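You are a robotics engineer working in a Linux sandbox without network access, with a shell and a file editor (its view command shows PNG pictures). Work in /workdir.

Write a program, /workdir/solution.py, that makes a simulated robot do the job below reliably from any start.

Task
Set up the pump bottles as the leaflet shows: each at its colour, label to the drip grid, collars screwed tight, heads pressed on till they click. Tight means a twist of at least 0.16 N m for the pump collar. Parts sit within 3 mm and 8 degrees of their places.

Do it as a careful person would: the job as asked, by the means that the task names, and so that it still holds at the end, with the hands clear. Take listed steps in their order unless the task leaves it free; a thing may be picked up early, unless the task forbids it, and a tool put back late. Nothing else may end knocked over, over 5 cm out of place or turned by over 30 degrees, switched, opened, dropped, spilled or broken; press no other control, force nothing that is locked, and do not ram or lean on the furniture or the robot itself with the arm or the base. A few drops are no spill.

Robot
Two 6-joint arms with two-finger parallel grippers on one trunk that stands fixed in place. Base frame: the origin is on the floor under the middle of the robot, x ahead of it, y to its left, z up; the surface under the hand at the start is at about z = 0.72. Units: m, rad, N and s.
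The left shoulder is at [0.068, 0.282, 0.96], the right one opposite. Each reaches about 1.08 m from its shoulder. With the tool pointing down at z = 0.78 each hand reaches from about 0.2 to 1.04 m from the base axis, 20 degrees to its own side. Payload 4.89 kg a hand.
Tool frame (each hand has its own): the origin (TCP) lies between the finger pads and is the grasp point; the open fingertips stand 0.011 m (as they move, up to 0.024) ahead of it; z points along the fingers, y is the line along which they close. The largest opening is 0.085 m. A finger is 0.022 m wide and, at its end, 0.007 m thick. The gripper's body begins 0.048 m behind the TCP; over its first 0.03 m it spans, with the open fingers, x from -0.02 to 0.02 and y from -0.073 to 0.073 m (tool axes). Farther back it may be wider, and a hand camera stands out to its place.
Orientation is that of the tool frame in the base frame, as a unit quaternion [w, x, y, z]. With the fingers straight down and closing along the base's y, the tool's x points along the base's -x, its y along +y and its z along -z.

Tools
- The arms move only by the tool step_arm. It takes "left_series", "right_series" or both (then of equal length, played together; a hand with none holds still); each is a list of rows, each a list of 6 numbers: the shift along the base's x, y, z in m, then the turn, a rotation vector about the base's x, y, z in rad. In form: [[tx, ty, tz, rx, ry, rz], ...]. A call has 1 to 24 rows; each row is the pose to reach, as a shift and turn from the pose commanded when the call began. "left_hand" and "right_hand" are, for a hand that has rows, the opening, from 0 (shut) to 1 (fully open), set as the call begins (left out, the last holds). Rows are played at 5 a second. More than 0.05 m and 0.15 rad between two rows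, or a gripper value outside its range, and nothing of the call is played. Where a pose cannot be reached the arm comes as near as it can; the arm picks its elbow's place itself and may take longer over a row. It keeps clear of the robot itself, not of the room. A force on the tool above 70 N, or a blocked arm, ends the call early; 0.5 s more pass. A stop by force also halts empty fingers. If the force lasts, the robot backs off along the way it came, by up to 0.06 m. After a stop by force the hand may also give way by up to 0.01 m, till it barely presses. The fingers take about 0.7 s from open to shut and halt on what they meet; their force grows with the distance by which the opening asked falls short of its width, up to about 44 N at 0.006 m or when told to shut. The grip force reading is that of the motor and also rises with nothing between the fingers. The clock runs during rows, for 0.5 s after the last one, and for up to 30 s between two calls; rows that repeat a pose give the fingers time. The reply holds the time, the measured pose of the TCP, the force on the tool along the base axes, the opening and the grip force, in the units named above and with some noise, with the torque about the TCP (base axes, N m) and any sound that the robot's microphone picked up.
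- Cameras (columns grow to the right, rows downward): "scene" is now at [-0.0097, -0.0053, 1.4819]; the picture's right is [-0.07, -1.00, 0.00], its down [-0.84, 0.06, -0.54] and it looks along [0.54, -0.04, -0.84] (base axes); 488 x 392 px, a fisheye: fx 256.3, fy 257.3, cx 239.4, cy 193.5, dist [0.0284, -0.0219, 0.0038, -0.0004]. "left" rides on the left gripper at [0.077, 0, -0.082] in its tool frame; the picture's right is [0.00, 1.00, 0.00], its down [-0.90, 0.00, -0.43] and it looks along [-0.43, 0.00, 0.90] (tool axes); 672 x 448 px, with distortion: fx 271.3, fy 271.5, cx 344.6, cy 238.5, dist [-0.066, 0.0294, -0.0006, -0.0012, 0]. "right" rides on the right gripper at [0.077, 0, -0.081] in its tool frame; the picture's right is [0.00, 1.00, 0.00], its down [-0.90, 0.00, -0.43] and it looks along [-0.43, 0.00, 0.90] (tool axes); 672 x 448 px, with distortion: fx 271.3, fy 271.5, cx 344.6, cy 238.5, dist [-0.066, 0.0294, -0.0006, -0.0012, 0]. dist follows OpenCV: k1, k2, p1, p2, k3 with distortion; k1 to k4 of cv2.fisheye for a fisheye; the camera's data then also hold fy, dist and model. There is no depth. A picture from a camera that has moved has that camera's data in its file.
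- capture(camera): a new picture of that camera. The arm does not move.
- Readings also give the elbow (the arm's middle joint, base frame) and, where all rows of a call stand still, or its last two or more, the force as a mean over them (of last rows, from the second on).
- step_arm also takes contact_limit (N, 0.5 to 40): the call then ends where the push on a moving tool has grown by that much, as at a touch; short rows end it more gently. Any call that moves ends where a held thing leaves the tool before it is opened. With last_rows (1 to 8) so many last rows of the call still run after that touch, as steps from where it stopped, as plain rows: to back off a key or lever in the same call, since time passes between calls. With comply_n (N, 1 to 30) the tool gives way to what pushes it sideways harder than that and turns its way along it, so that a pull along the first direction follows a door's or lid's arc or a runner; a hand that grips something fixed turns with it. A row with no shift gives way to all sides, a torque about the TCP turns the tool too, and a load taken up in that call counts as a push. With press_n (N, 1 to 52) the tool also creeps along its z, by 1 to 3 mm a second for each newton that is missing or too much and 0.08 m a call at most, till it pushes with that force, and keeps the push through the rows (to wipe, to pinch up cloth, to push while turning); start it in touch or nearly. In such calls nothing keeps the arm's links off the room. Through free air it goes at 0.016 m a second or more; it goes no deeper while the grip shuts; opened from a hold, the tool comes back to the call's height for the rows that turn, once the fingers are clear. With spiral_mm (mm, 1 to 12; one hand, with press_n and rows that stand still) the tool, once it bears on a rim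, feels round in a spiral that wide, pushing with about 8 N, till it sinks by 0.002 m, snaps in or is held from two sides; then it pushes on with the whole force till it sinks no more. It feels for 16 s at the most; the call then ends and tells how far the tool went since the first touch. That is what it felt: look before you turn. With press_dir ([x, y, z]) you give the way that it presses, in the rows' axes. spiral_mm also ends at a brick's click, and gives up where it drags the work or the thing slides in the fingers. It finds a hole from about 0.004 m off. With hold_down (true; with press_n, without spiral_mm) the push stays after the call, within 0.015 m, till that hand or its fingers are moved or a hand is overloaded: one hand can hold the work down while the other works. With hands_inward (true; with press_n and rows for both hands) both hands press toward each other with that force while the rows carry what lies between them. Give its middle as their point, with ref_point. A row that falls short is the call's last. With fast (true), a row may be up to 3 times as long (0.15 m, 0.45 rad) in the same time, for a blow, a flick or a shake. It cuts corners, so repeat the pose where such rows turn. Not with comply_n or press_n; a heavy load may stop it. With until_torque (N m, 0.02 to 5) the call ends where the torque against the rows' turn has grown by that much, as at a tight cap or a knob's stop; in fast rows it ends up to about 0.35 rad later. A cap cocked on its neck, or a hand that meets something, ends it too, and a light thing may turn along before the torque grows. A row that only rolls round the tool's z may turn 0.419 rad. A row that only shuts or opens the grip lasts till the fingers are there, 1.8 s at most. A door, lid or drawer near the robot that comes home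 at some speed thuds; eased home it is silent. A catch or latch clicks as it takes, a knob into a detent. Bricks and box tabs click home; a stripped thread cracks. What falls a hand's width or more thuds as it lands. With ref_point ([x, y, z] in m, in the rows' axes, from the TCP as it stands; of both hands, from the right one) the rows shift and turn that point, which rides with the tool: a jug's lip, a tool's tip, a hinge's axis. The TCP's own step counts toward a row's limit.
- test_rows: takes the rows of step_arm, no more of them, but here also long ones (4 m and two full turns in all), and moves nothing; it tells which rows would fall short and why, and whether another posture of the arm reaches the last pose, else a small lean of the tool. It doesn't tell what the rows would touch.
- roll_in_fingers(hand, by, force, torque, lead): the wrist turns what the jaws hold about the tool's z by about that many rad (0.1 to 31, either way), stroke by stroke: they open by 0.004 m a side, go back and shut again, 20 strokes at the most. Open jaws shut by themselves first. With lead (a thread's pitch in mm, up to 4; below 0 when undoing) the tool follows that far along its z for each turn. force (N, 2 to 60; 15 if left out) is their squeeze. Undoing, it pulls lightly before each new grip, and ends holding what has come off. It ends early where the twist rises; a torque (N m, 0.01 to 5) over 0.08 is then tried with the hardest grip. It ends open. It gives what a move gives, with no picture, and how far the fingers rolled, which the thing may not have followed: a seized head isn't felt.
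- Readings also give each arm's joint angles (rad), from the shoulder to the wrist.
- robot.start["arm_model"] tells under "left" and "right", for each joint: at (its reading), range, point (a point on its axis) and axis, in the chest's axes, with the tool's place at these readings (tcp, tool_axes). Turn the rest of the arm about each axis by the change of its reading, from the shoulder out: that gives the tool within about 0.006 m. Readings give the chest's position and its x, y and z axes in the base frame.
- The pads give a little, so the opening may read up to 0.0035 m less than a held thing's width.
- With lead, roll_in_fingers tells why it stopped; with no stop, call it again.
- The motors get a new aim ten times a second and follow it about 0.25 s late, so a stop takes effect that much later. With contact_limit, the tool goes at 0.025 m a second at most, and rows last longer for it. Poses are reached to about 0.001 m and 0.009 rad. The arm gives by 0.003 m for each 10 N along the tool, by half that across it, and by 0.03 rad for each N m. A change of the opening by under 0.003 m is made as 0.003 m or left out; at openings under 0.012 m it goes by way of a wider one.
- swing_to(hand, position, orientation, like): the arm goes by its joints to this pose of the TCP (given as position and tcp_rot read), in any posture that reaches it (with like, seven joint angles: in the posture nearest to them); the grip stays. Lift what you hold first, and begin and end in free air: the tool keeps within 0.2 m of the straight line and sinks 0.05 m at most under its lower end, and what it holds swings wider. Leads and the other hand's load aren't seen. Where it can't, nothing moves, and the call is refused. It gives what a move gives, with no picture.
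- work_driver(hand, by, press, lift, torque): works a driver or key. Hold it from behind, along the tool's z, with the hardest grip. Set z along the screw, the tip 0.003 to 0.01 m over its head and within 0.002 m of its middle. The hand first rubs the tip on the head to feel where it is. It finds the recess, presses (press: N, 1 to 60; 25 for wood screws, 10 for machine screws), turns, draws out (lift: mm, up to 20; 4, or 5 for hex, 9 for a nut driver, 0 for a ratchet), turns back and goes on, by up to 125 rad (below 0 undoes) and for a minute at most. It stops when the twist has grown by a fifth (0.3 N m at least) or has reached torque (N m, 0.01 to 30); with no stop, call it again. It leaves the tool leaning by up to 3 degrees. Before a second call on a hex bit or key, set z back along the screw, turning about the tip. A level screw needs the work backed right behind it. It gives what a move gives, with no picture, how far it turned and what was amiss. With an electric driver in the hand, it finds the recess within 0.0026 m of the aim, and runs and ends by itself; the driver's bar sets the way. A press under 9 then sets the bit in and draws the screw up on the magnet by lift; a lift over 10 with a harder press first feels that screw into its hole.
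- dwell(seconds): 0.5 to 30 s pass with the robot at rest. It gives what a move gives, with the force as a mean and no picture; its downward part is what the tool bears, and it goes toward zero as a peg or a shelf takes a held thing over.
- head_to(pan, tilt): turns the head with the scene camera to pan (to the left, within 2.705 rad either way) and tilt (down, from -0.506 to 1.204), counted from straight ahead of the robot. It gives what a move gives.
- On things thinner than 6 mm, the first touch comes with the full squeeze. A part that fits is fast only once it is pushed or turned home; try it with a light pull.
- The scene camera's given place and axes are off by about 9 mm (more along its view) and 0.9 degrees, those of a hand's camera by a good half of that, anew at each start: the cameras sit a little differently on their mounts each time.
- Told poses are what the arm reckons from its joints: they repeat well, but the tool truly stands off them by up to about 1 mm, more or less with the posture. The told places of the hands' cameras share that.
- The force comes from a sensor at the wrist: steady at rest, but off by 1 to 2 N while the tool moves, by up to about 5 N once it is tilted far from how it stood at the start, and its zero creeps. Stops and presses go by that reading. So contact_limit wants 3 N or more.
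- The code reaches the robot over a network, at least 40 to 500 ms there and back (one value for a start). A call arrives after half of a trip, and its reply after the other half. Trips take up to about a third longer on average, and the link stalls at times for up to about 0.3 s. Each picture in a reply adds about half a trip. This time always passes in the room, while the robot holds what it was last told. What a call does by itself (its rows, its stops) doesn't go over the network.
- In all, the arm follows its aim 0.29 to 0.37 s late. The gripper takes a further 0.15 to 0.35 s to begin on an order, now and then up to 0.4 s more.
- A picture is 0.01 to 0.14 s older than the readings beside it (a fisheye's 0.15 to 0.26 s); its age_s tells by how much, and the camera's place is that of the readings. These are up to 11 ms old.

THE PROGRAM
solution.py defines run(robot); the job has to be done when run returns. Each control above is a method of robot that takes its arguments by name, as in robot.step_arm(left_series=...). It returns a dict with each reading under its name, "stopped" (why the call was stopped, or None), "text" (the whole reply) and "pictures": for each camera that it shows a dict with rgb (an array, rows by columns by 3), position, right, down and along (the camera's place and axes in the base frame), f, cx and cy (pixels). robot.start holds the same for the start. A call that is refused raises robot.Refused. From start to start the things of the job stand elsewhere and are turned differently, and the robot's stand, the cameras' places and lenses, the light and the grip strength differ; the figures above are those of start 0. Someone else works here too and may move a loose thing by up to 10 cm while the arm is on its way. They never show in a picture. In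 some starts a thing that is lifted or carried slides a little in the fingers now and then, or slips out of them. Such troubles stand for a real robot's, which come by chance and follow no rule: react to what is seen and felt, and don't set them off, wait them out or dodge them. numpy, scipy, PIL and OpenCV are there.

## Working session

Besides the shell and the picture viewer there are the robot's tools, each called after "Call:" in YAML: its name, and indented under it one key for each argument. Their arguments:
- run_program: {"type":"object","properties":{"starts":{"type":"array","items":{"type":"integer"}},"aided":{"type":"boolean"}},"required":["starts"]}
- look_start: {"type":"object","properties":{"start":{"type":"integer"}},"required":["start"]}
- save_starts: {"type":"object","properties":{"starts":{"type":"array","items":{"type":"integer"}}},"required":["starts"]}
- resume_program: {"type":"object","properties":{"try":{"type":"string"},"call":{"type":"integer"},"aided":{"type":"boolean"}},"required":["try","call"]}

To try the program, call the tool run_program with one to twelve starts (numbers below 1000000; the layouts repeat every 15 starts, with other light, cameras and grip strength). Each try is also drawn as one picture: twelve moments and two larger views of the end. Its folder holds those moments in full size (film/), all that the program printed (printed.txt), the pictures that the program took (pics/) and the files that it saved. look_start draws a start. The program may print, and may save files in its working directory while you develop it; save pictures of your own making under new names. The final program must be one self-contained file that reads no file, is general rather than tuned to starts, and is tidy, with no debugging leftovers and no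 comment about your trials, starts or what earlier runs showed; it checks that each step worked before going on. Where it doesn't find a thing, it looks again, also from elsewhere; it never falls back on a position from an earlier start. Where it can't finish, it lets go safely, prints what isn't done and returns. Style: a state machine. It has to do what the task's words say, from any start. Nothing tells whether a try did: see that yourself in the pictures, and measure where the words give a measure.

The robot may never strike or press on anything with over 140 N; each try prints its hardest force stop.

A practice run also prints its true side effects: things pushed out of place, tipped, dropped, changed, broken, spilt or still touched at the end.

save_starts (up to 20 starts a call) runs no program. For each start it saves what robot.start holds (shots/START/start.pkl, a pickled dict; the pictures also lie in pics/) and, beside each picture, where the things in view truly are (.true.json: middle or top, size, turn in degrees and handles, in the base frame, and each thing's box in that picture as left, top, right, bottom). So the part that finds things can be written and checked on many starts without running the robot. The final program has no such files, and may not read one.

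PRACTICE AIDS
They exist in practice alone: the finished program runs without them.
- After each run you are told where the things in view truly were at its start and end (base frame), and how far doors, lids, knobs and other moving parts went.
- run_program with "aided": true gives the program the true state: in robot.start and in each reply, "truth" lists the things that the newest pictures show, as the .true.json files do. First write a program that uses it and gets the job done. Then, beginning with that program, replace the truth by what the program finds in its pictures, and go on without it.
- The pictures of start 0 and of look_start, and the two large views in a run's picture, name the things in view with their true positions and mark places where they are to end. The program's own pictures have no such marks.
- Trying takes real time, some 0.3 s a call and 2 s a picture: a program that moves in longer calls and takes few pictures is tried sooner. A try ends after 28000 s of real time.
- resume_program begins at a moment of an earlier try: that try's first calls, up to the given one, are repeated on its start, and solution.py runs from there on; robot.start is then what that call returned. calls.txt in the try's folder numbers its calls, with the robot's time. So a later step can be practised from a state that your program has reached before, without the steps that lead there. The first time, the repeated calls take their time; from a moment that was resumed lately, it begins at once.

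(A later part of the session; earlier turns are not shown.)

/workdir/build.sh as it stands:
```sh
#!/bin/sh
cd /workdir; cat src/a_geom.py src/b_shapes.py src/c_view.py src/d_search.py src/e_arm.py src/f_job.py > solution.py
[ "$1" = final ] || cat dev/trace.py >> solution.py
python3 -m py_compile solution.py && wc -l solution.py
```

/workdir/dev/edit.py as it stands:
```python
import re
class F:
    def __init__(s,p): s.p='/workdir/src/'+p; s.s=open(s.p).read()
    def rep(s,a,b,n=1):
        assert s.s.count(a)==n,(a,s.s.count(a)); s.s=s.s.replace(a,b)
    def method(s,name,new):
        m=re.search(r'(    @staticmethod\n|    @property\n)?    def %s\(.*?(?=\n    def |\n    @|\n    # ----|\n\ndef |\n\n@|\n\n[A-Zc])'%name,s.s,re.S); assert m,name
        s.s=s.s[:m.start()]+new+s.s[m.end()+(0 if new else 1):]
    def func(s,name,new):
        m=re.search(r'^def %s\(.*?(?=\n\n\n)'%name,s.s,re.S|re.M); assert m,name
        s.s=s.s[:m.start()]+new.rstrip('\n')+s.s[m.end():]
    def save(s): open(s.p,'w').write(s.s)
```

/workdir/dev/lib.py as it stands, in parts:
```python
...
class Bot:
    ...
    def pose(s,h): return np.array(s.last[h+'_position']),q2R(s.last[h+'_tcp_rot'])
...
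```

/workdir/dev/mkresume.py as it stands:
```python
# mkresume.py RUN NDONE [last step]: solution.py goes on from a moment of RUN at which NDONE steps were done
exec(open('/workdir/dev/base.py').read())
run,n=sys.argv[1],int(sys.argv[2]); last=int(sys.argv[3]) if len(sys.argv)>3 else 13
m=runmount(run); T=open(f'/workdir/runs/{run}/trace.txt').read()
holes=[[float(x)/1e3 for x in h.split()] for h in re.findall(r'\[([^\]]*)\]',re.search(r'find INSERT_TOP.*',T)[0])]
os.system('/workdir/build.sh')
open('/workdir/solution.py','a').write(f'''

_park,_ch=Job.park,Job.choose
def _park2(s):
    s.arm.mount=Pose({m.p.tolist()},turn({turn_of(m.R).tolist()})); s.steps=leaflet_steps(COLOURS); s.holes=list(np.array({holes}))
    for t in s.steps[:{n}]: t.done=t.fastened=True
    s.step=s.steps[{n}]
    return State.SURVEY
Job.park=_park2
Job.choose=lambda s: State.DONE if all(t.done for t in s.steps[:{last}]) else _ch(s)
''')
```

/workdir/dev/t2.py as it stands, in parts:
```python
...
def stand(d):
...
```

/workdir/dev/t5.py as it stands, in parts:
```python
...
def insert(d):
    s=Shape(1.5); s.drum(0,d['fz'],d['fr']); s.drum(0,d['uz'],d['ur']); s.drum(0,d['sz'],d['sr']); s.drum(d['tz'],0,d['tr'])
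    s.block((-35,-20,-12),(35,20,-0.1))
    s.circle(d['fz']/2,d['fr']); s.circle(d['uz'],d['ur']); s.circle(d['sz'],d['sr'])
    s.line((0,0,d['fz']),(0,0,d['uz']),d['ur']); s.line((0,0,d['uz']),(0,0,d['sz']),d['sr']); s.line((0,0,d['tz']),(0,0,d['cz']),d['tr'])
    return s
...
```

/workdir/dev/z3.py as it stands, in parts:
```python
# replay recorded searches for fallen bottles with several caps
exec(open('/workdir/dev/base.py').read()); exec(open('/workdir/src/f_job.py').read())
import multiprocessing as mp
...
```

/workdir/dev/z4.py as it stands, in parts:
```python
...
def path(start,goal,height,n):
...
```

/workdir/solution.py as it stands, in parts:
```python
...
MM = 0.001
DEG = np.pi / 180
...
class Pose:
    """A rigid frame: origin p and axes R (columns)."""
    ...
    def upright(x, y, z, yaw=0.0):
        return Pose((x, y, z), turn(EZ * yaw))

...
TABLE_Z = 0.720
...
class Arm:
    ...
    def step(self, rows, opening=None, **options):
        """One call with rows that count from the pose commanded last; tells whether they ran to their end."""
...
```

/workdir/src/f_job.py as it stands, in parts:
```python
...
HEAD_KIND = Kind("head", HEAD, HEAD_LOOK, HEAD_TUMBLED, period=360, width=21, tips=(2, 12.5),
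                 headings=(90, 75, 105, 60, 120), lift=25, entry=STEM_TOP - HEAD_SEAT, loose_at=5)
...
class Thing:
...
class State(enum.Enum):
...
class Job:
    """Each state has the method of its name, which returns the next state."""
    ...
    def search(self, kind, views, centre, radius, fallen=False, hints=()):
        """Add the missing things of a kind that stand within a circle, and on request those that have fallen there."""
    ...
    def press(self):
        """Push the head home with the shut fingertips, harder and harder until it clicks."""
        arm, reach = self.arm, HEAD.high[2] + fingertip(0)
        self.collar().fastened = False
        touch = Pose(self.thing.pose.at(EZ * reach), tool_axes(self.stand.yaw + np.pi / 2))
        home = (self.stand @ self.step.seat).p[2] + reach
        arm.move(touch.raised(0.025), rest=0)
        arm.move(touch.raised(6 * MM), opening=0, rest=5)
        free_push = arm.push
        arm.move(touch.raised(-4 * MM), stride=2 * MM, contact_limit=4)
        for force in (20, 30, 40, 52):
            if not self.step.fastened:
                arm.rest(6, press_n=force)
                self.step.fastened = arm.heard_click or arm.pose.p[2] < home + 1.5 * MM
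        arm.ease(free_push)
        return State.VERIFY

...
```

```bash
cd /workdir && python3 - <<'EOF'
import glob,re
for f in sorted(glob.glob('runs/*/trace.txt')):
    L=open(f).read().split('\n')
    for i,l in enumerate(L):
        if l.startswith('PRESS'):
            seg=[]
            for m in L[i+1:]:
                if re.match('[A-Z]',m): break
                if 'press=' in m: seg.append('%s:%s%s'%(re.search(r'press=(\d+)',m)[1],re.search(r'\[[^\]]* (\S+) *\] j',m)[1],'*' if 'snap' in m or 'click' in m else ''))
            ex=[m for m in L[max(0,i-4):i] if 'exam' in m]
            print(f.split('/')[1],l[:8],' '.join(seg),ex[-1].split('d',1)[1][:22] if ex else '')
EOF
```

```text
017_start0 PRESS 1  20:913.3 30:908.4* 
017_start0 PRESS 1  20:914. 30:908.5* 
017_start0 PRESS 1  20:914. 30:909.* 
017_start13 PRESS 1  20:909.7* 
017_start13 PRESS 1  20:913.9 30:908.7* 
018_start1 PRESS 1  20:913. 30:908.7* 
018_start1 PRESS 1  20:913.2 30:908.4* 
018_start2 PRESS 1  20:912.7 30:912.6 40:912.5 52:908.4* 
018_start2 PRESS 1  20:913.7 30:909.* 
018_start4 PRESS 1  20:909.2* 
018_start4 PRESS 1  20:913.4 30:908.7* 
018_start5 PRESS 1  20:912.5 30:908.1* 
018_start5 PRESS 1  20:912.9 30:908.2* 
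018_start5 PRESS 1  20:913.3 30:908.2* 
018_start6 PRESS 1  20:912.9 30:908.5* 
018_start6 PRESS 1  20:914.9 30:913. 40:908.4* 
018_start6 PRESS 1  20:913.8 30:908.5* 
018_start7 PRESS 1  20:913.7 30:908.8* 
018_start7 PRESS 1  20:915.1 30:913.2 40:908.4* 
018_start7 PRESS 1  20:913.9 30:908.9* 
019_start1 PRESS 1  20:913. 30:908.3*  [ 0.1 -0.   4.1] [ 0.
019_start1 PRESS 1  20:912.9 30:908.6*  [-0.1 -0.2  4.1] [ 0.
019_start10 PRESS 1  20:909.2  [ 0.  -0.   1.4] [ 0.
019_start10 PRESS 1  20:914.3 30:913.1 40:908.3*  [-0.1 -0.2  5.3] [ 0.
019_start11 PRESS 1  20:912.8 30:908.4*  [0.1 0.  4. ] [-0.   
019_start11 PRESS 1  20:914.9 30:912.9 40:908.*  [0.2 0.1 5.7] [-0.1  
019_start11 PRESS 1  20:913.7 30:909.1*  [ 0.1 -0.   4.5] [0. 
019_start12 PRESS 1  20:909.5*  [-0.2 -0.2  3.4] [ 0.
019_start12 PRESS 1  20:914.1 30:912.3 40:907.8*  [0.1 0.  5.7] [-0.1  
019_start12 PRESS 1  20:912.7 30:908.2*  [-0.2 -0.2  4.3] [ 0.
019_start14 PRESS 1  20:914. 30:908.6*  [ 0.1 -0.   4.4] [0. 
019_start14 PRESS 1  20:912.6 30:908.5*  [-0.  -0.3  3.7] [ 0.
019_start3 PRESS 1  20:908.3*  [0.1 0.  3.4] [-0.   
019_start3 PRESS 1  20:912.8 30:907.8*  [0.1 0.  4.8] [-0.   
019_start4 PRESS 1  20:913.2 30:908.6*  [0.1 0.2 3.5] [-0.2  
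019_start4 PRESS 1  20:914.1 30:908.8*  [0.1 0.1 4.8] [-0.2  
019_start8 PRESS 1  20:914.3 30:908.7*  [0.1 0.3 5.2] [-0.3  
019_start8 PRESS 1  20:913.4 30:908.7*  [0.  0.1 4.3] [-0.1  
019_start8 PRESS 1  20:913.8 30:908.6*  [0.1 0.1 5. ] [-0.   
019_start9 PRESS 1  20:913.1 30:908.*  [ 0.1 -0.   4. ] [ 0.
019_start9 PRESS 1  20:913.3 30:908.2*  [-0.1 -0.1  4.6] [ 0.
024_start20 PRESS 1  20:913.3 30:908.9*  [0.2 0.2 4.4] [-0.1  
024_start20 PRESS 1  20:910.*  [-0.2 -0.1  2.5] [ 0.
024_start20 PRESS 1  20:913.1 30:908.3*  [ 0.1 -0.   3.8] [-0.
024_start21 PRESS 1  20:913.8 30:908.5*  [0.1 0.  5.6] [-0.1  
024_start21 PRESS 1  20:912.9 30:908.3*  [-0.  -0.   4.9] [ 0.
024_start21 PRESS 1  20:913.2 30:908.3*  [ 0.  -0.   4.1] [0. 
024_start22 PRESS 1  20:913. 30:908.3*  [0.2 0.2 3.8] [-0.2  
024_start23 PRESS 1  20:912.6 30:907.9*  [-0.  -0.2  4.1] [ 0.
024_start23 PRESS 1  20:913.6 30:911.8 40:907.3*  [ 0.1 -0.   6.1] [0.1
024_start26 PRESS 1  20:908.4*  [0.1 0.1 4.1] [-0.1  
024_start26 PRESS 1  20:909.2*  [-0.  -0.1  3.2] [ 0.
024_start26 PRESS 1  20:912.8 30:908.4*  [-0.1 -0.1  3.7] [ 0.
050_start17 PRESS 1  20:909.6  [-0.1 -0.2 -1.5] [ 0.
051_start61 PRESS 1  20:908.2*  [-0.  -0.   1.4] [ 0.
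063_start121 PRESS 1  20:909.9*  [-0.  -0.1  0.6] [ 0.
```

```bash
cd /workdir && for r in 019_start10 050_start17; do n=$(grep -n "^PRESS" runs/$r/trace.txt | head -1 | cut -d: -f1); sed -n "$((n-16)),$((n+6))p" runs/$r/trace.txt | sed 's/ref_p=\[[^]]*\]//' | cut -c1-170; echo; done
```

```text
    find STAND+10 1.9s [733.3 206.3 720.4] y-124.2 l0.0 n1247 s0.74
    fit BOTTLE+2 d [-0.2  0.   0. ] [ 0.   0.  -1.4] n 189 s 0.80
  #377 t849 r4   [802.  250.9 906.6] j-0.56 F [-0.1, -0.2, 0.3] Tz 0.01 o20.7 
  #378 t851 r10  conta=4 [802.  250.6 900.6] j-0.56 F [0.0, -0.4, 0.2] Tz 0.00 o20.7 stopped in row 6 : touch; the commanded pose now lies on the row's line, as far along
  #379 t853 r6  press=12 [802.4 250.1 899. ] j-0.56 F [-0.9, -1.5, 10.9] Tz 0.01 o20.7 
  #380 t855 r6  press=20 [802.4 249.8 897.5] j-0.56 F [-1.3, -0.8, 19.2] Tz 0.01 o20.7 
  #381 t856 r3   [801.9 250.5 895.3] j-0.56 F [0.2, -0.2, 0.4] Tz 0.01 o20.7 heard: snap
  #382 t858 r1 o=30  [801.9 250.6 895.4] j-0.56 F [0.2, 0.0, 0.2] Tz 0.01 o29.6 
VERIFY 1 head clicked onto the teal bottle
  #383 t859 r3   [802.1 250.5 935.8] j-0.56 F [0.0, -0.3, -0.2] Tz -0.01 o30.0 
  #384 t862 r5 o=85  [802.1 250.5 926.2] j-0.55 F [-0.2, -0.5, 0.4] Tz 0.02 o85.0 
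  #385 look
    fit STAND+10 d [-0.1 -0.1  0. ] [ 0.  0. -0.] n 1284 s 0.73
    find STAND+10 1.6s [733.2 206.2 720.5] y-124.3 l0.0 n1284 s0.73
    fit BOTTLE+2 d [-0.2  0.4  0. ] [ 0.   0.  -0.3] n 154 s 0.82
    exam HEAD d [ 0.  -0.   1.4] [ 0.1 -0.   0.6] n 85 s 0.94
PRESS 1 head clicked onto the teal bottle
  #386 t866 r1   [801.8 250.4 935.5] j-0.55 F [0.0, -0.3, -0.6] Tz -0.02 o85.0 
  #387 t868 r6 o=0  [801.8 250.  916.8] j-0.55 F [-0.2, -0.2, 0.0] Tz 0.00 o0.0 
  #388 t870 r8  conta=4 [802.  250.3 910.7] j-0.55 F [0.0, -0.3, 1.3] Tz 0.00 o0.0 stopped in row 6 : touch; the commanded pose now lies on the row's line, as far along a
  #389 t872 r6  press=20 [802.7 249.9 909.2] j-0.55 F [-2.4, 0.1, 19.6] Tz 0.01 o0.0 
  #390 t873 r3   [802.2 250.  909.5] j-0.55 F [0.4, -0.5, 4.7] Tz 0.02 o0.0 
  #391 t875 r3   [802.2 250.  909.6] j-0.55 F [0.1, -0.4, 1.2] Tz 0.02 o0.0 

    fit STAND+11 d [-0.3  0.2  0. ] [ 0.  0. -0.] n 1324 s 0.77
    fit BOTTLE+2 d [-0.2 -0.1  0. ] [ 0.   0.  -0.9] n 148 s 0.93
    exam HEAD d [-0.1 -0.1 -1.7] [  0.1  -0.  -16.9] n 86 s 0.78
ALIGN 4 head clicked onto the orange bottle
  #663 t1582 r5 o=30  [762.5  69.3 919.3] j-0.45 F [0.2, 0.3, 0.5] Tz 0.00 o30.5 
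  #664 t1585 r9  conta=5 [762.8  69.2 894.5] j-0.45 F [0.2, 0.7, 0.9] Tz 0.01 o30.5 
  #665 t1586 r1 o=0  [762.8  69.2 894.6] j-0.45 F [0.4, 0.4, 0.8] Tz 0.01 o20.8 
  #666 t1588 r7  until=0.15 [762.7  69.1 894.6] j-0.16 F [0.3, 0.2, 0.5] Tz 0.00 o20.8 
  #667 t1590 r1 o=30  [762.7  69.1 894.6] j-0.16 F [0.1, 0.1, 0.7] Tz 0.01 o30.0 
VERIFY 7 head clicked onto the orange bottle
  #668 t1591 r3   [762.5  69.  934.6] j-0.16 F [0.0, 0.0, 0.1] Tz 0.00 o30.0 
  #669 t1594 r5 o=85  [762.4  69.6 933.3] j-0.16 F [0.2, 0.4, -0.1] Tz 0.00 o85.3 
  #670 look
    fit STAND+11 d [-0.1  0.3  0. ] [0. 0. 0.] n 1324 s 0.77
    fit BOTTLE+2 d [-0.2 -0.1  0. ] [ 0.  0. -1.] n 148 s 0.86
    exam HEAD d [-0.1 -0.2 -1.5] [ 0.2 -0.1 -0.1] n 85 s 0.75
PRESS 1 head clicked onto the orange bottle
  #671 t1596 r1   [763.5  69.  932.9] j-0.15 F [0.0, 0.3, 0.1] Tz -0.01 o85.3 
  #672 t1598 r6 o=0  [763.   69.2 913.8] j-0.15 F [0.0, -0.1, 0.9] Tz -0.01 o0.0 
  #673 t1600 r8  conta=4 [762.9  69.  909.8] j-0.15 F [0.7, 0.2, 1.4] Tz 0.01 o0.0 stopped in row 5 : touch; the commanded pose now lies on the row's line, as far along a
  #674 t1602 r6  press=20 [763.4  68.6 909.6] j-0.15 F [-2.6, 1.5, 21.3] Tz 0.01 o0.0 
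  #675 t1603 r3   [763.2  68.9 909.7] j-0.15 F [0.1, 0.0, 4.7] Tz 0.01 o0.0 
  #676 t1604 r3   [763.2  68.9 909.8] j-0.15 F [0.3, -0.1, 1.2] Tz 0.00 o0.0 
```

```bash
cd /workdir && python3 - <<'EOF'
import sys; sys.path.insert(0,'/workdir/dev')
from edit import F
f=F('f_job.py')
f.rep("self.step.fastened = arm.heard_click or arm.pose.p[2] < home + 1.5 * MM","self.step.fastened = arm.heard_click or (force >= 40 and arm.pose.p[2] < home + 1.5 * MM)")
f.rep("Push the head home with the shut fingertips, harder and harder until it clicks.","Push the head with the shut fingertips, harder and harder, until it clicks or proves to be home already.")
f.save()
EOF
python3 dev/mkresume.py 063_start121 11 12 && cat >> solution.py <<'EOF'
def _park3(s):
    _park2(s); s.stand=Pose.upright(0.684,0.0755,TABLE_Z,-117.5*DEG); s.thing=Thing(HEAD_KIND,s.stand@s.step.seat); s.loose=[s.thing]
    return State.VERIFY
Job.park=_park3
EOF
sed -n 430,436p runs/063_start121/calls.txt
```

```text
2168 solution.py
430 962.9 s step_arm
431 965.5 s step_arm
432 965.7 s capture
433 969.4 s step_arm
434 972.9 s step_arm
435 975.2 s step_arm
436 976.7 s step_arm
```

Call:
resume_program:
  try: "063_start121"
  call: 432

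```text
start 121: the program ran to its end; ended at 1023 s after 32 calls; force stops 0; side effects: none; picture: runs/064_start121/film.png
truly, at the start (base frame, m): bamboo bottle stand middle [0.684, 0.075, 0.74], turned -117.0 degrees; teal bottle middle [0.966, 0.251, 0.781], turned -134.0 degrees; pump insert middle [0.603, -0.136, 0.786], turned -135.0 degrees; orange bottle middle [0.916, 0.199, 0.781], turned -134.0 degrees; pump insert middle [0.557, -0.182, 0.786], turned -135.0 degrees; purple bottle middle [1.016, 0.304, 0.781], turned -134.0 degrees; pump insert middle [0.511, -0.228, 0.786], turned -135.0 degrees; drip grid middle [0.905, 0.334, 0.731], turned 44.0 degrees; pump collar middle [0.542, -0.071, 0.732], turned -135.0 degrees; pump head middle [0.485, -0.014, 0.733], turned -135.0 degrees; pump collar middle [0.494, -0.119, 0.732], turned -135.0 degrees; pump head middle [0.437, -0.062, 0.733], turned -135.0 degrees; pump collar middle [0.445, -0.167, 0.732], turned -135.0 degrees; pump head middle [0.389, -0.111, 0.733], turned -135.0 degrees; pump parts tray middle [0.497, -0.122, 0.766], turned -135.0 degrees; empty bottle tray middle [0.922, 0.293, 0.728], turned -134.0 degrees
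truly, at the end (base frame, m): bamboo bottle stand middle [0.684, 0.075, 0.74], turned -118.0 degrees; teal bottle middle [0.747, 0.127, 0.789], turned -119.0 degrees; pump insert middle [0.747, 0.126, 0.819], turned -135.0 degrees; orange bottle middle [0.713, 0.06, 0.789], turned -119.0 degrees; pump insert middle [0.712, 0.06, 0.819], turned -121.0 degrees; purple bottle middle [0.678, -0.006, 0.789], turned -119.0 degrees; pump insert middle [0.678, -0.006, 0.819], turned -119.0 degrees; drip grid middle [0.646, 0.095, 0.739], turned 62.0 degrees; pump collar middle [0.747, 0.127, 0.842], turned -142.0 degrees; pump head middle [0.739, 0.131, 0.877], turned -120.0 degrees; pump collar middle [0.713, 0.06, 0.842], turned -129.0 degrees; pump head middle [0.704, 0.065, 0.877], turned -121.0 degrees; pump collar middle [0.678, -0.006, 0.842], turned -119.0 degrees; pump head middle [0.389, -0.111, 0.733], turned -135.0 degrees; pump bottle leaflet middle [0.954, -0.131, 0.853], turned -128.0 degrees; pump parts tray middle [0.497, -0.122, 0.766], turned -135.0 degrees
Not done: head clicked onto the purple bottle
```

```bash
cd /workdir && cut -c1-150 runs/064_start121/trace.txt | grep -v "^    fit" | head -50
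```

```text
VERIFY 1 head clicked onto the orange bottle
  #1 t967 r3   [712.5  61.3 973.7] j-0.16 F [0.4, -0.2, -0.7] Tz -0.03 o85.1 
  #2 t970 r6 o=85  [712.1  60.8 933.2] j-0.15 F [0.4, -0.2, -0.2] Tz -0.01 o85.1 
  #3 look
    find STAND+11 1.0s [684.2  75.5 719.4] y-117.5 l0.0 n1326 s0.72
    exam HEAD d [-0.  -0.1  0.7] [ 0.1 -0.1 -0.7] n 85 s 0.98
PRESS 1 head clicked onto the orange bottle
  #4 t972 r1   [713.5  60.4 934.1] j-0.15 F [0.1, -0.3, -0.1] Tz -0.02 o85.1 
  #5 t974 r6 o=0  [713.   60.  915.4] j-0.16 F [0.4, -0.4, -0.1] Tz -0.01 o0.0 
  #6 t976 r8  conta=4 [713.2  60.  910.1] j-0.16 F [0.1, -0.1, 0.9] Tz 0.00 o0.0 stopped in row 6 : touch; the commanded pose now lies on the row's li
  #7 t978 r6  press=20 [713.7  60.1 909.9] j-0.16 F [-3.3, 1.2, 19.5] Tz -0.01 o0.0 
  #8 t981 r6  press=30 [713.6  60.  908.4] j-0.16 F [-4.6, 0.5, 28.8] Tz 0.00 o0.0 
  #9 t983 r6  press=40 [713.4  60.1 908.3] j-0.16 F [-5.0, 2.2, 39.9] Tz 0.00 o0.0 
  #10 t984 r3   [713.5  60.1 908.6] j-0.16 F [-0.4, -0.3, 5.9] Tz -0.01 o0.0 
  #11 t986 r3   [713.5  60.  908.7] j-0.16 F [-0.3, -0.1, 2.5] Tz 0.00 o0.0 
  #12 t987 r3   [713.6  60.  910. ] j-0.16 F [0.2, -0.3, 0.1] Tz 0.00 o0.0 
VERIFY 2 head clicked onto the orange bottle
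  #13 t989 r3   [713.1  60.2 949.7] j-0.16 F [0.3, -0.3, -0.6] Tz -0.02 o0.0 
  #14 t992 r5 o=85  [712.1  60.7 933.2] j-0.16 F [0.2, -0.1, 0.3] Tz -0.01 o84.9 
  #15 look
    find STAND+11 1.0s [684.3  75.6 719.5] y-117.5 l0.0 n1326 s0.72
    exam HEAD d [-0.  -0.1 -0.5] [ 0.1 -0.1 -1. ] n 85 s 0.94
RETIGHTEN 1 head clicked onto the orange bottle
  #16 t995 r2 o=42  [713.1  60.9 910.4] j0.02 F [0.1, -0.2, 0.0] Tz 0.00 o42.3 
  #17 t999 r13  conta=5 [713.1  60.4 860.6] j0.02 F [0.1, -0.4, 0.0] Tz 0.00 o42.3 
  #18 t1001 r1 o=0  [713.1  60.4 860.7] j0.02 F [0.1, -0.3, 0.2] Tz 0.00 o31.5 
  #19 t1002 r3   [713.2  60.3 860.6] j0.02 F [-1.1, 0.0, 5.8] Tz -0.03 o31.5 
  #20 t1004 r3   [713.4  60.1 860.6] j-0.01 F [-1.0, 0.0, 5.8] Tz 0.08 o31.5 
  #21 t1006 r3   [712.9  60.1 860.6] j-0.02 F [-1.2, -0.4, 6.2] Tz 0.07 o31.5 
  #22 t1007 r3   [712.9  59.9 860.5] j-0.04 F [-1.0, -0.3, 6.1] Tz 0.19 o31.5 
  #23 t1008 r3   [712.7  60.2 860.5] j-0.05 F [0.3, -1.3, 5.9] Tz 0.23 o31.5 
  #24 t1010 r3   [712.8  59.9 860.5] j-0.06 F [-0.7, -0.7, 5.9] Tz 0.26 o31.5 
  #25 t1011 r3   [712.9  60.  860.5] j-0.07 F [-0.7, -0.4, 6.3] Tz 0.25 o31.3 
  #26 t1013 r3   [712.7  60.2 860.5] j-0.08 F [0.5, -1.9, 6.2] Tz 0.29 o31.3 
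  #27 t1014 r3   [712.8  60.1 860.5] j-0.08 F [0.3, -0.8, 2.6] Tz 0.23 o31.3 
  #28 t1017 r3   [712.8  60.  860.6] j-0.09 F [0.4, -0.8, 0.0] Tz 0.19 o31.3 
  #29 t1019 r1 o=42  [712.6  60.9 861.4] j-0.09 F [0.2, -0.7, -0.3] Tz -0.01 o42.3 
VERIFY 3 head clicked onto the orange bottle
  #30 t1020 r3   [712.8  60.9 901.3] j-0.09 F [-0.1, -0.4, -0.7] Tz -0.03 o42.3 
  #31 t1022 r5 o=85  [713.3  59.8 932.6] j-0.15 F [0.0, -0.5, -0.7] Tz -0.02 o85.1 
  #32 look
    find STAND+11 1.2s [684.1  75.5 719.6] y-117.5 l0.0 n1326 s0.74
    exam HEAD d [-0.1 -0.2 -0.6] [ 0.2 -0.1 -2.7] n 85 s 0.95
```

```bash
cd /workdir && ./build.sh final && awk 'length>120{print FILENAME": "FNR" "length}' solution.py; python3 - <<'EOF'
import ast,re,collections
src=open('/workdir/solution.py').read(); t=ast.parse(src)
words=collections.Counter(re.findall(r'[A-Za-z_]\w*',src)); names=set()
for n in ast.walk(t):
    if isinstance(n,(ast.FunctionDef,ast.ClassDef)): names.add(n.name)
    elif isinstance(n,ast.Name) and isinstance(n.ctx,ast.Store): names.add(n.id)
    elif isinstance(n,ast.Attribute) and isinstance(n.ctx,ast.Store): names.add(n.attr)
    elif isinstance(n,ast.alias): names.add((n.asname or n.name).split('.')[0])
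    elif isinstance(n,ast.arg): names.add(n.arg)
print('once:',sorted(n for n in names if words[n]==1))
EOF
grep -n -i "open(\|pickle\|trial\|debug\|start [0-9]\|earlier\|TODO\|print(" solution.py; sed -n 1,60p solution.py
```

```text
2098 solution.py
once: ['__matmul__', 'align', 'approach', 'calibrate', 'choose', 'give_up', 'inspect', 'look_around', 'make_room', 'park', 'press', 'recover', 'retighten', 'set_down', 'take_stock', 'tighten', 'verify']
1525:                print(f"Interrupted in {state.name}: {trouble}")
1528:        print("Not done: " + "; ".join(undone) if undone else "The pump bottles are set up.")
1816:        print(f"No way to take the {hemmed.kind.name} where it is.")
"""Sets up the pump bottles in their stand: drip grid, bottles, inserts, collars and heads.

The left arm does the work and finds everything with its own camera. Things are spotted by their
colours and placed by fitting their known shapes to the edges in the pictures.

The job is a state machine (class Job). It surveys the table, calibrates the camera on the stand and
reads the colours of its tabs. Each step of the leaflet then runs through

    CHOOSE -> APPROACH -> GRASP -> CARRY -> SEAT -> VERIFY

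and counts as done only once VERIFY has seen it so. A collar also passes TIGHTEN, which measures the
twist; a head is pressed until it clicks. The other states deal with things that have been moved,
have slipped or lie where the hand has no room.
"""

import enum
import itertools
from collections import Counter
from copy import copy
from dataclasses import dataclass, replace
from functools import cached_property, lru_cache

import cv2
import numpy as np
from scipy.optimize import least_squares
from scipy.spatial.distance import cdist
from scipy.spatial.transform import Rotation

MM = 0.001
DEG = np.pi / 180
EX, EY, EZ = np.eye(3)


# ----------------------------------------------------------------------------------------------
# Geometry
# ----------------------------------------------------------------------------------------------

def unit(v):
    return v / np.maximum(np.linalg.norm(v, axis=-1, keepdims=True), 1e-12)


def turn(vector):
    return cv2.Rodrigues(np.asarray(vector, float))[0]


def turn_of(matrix):
    return Rotation.from_matrix(matrix).as_rotvec()


def ramp(value, low, high):
    return np.clip((value - low) / (high - low), 0, 1)


def wrap(angle, period=2 * np.pi):
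    return (angle + period / 2) % period - period / 2


def lattice(xs, ys, zs):
    return np.stack(np.meshgrid(xs, ys, zs), -1).reshape(-1, 3).astype(float)
```

```bash
cd /workdir && ./build.sh && cp -r src backup/src_065
```

```text
2168 solution.py
```

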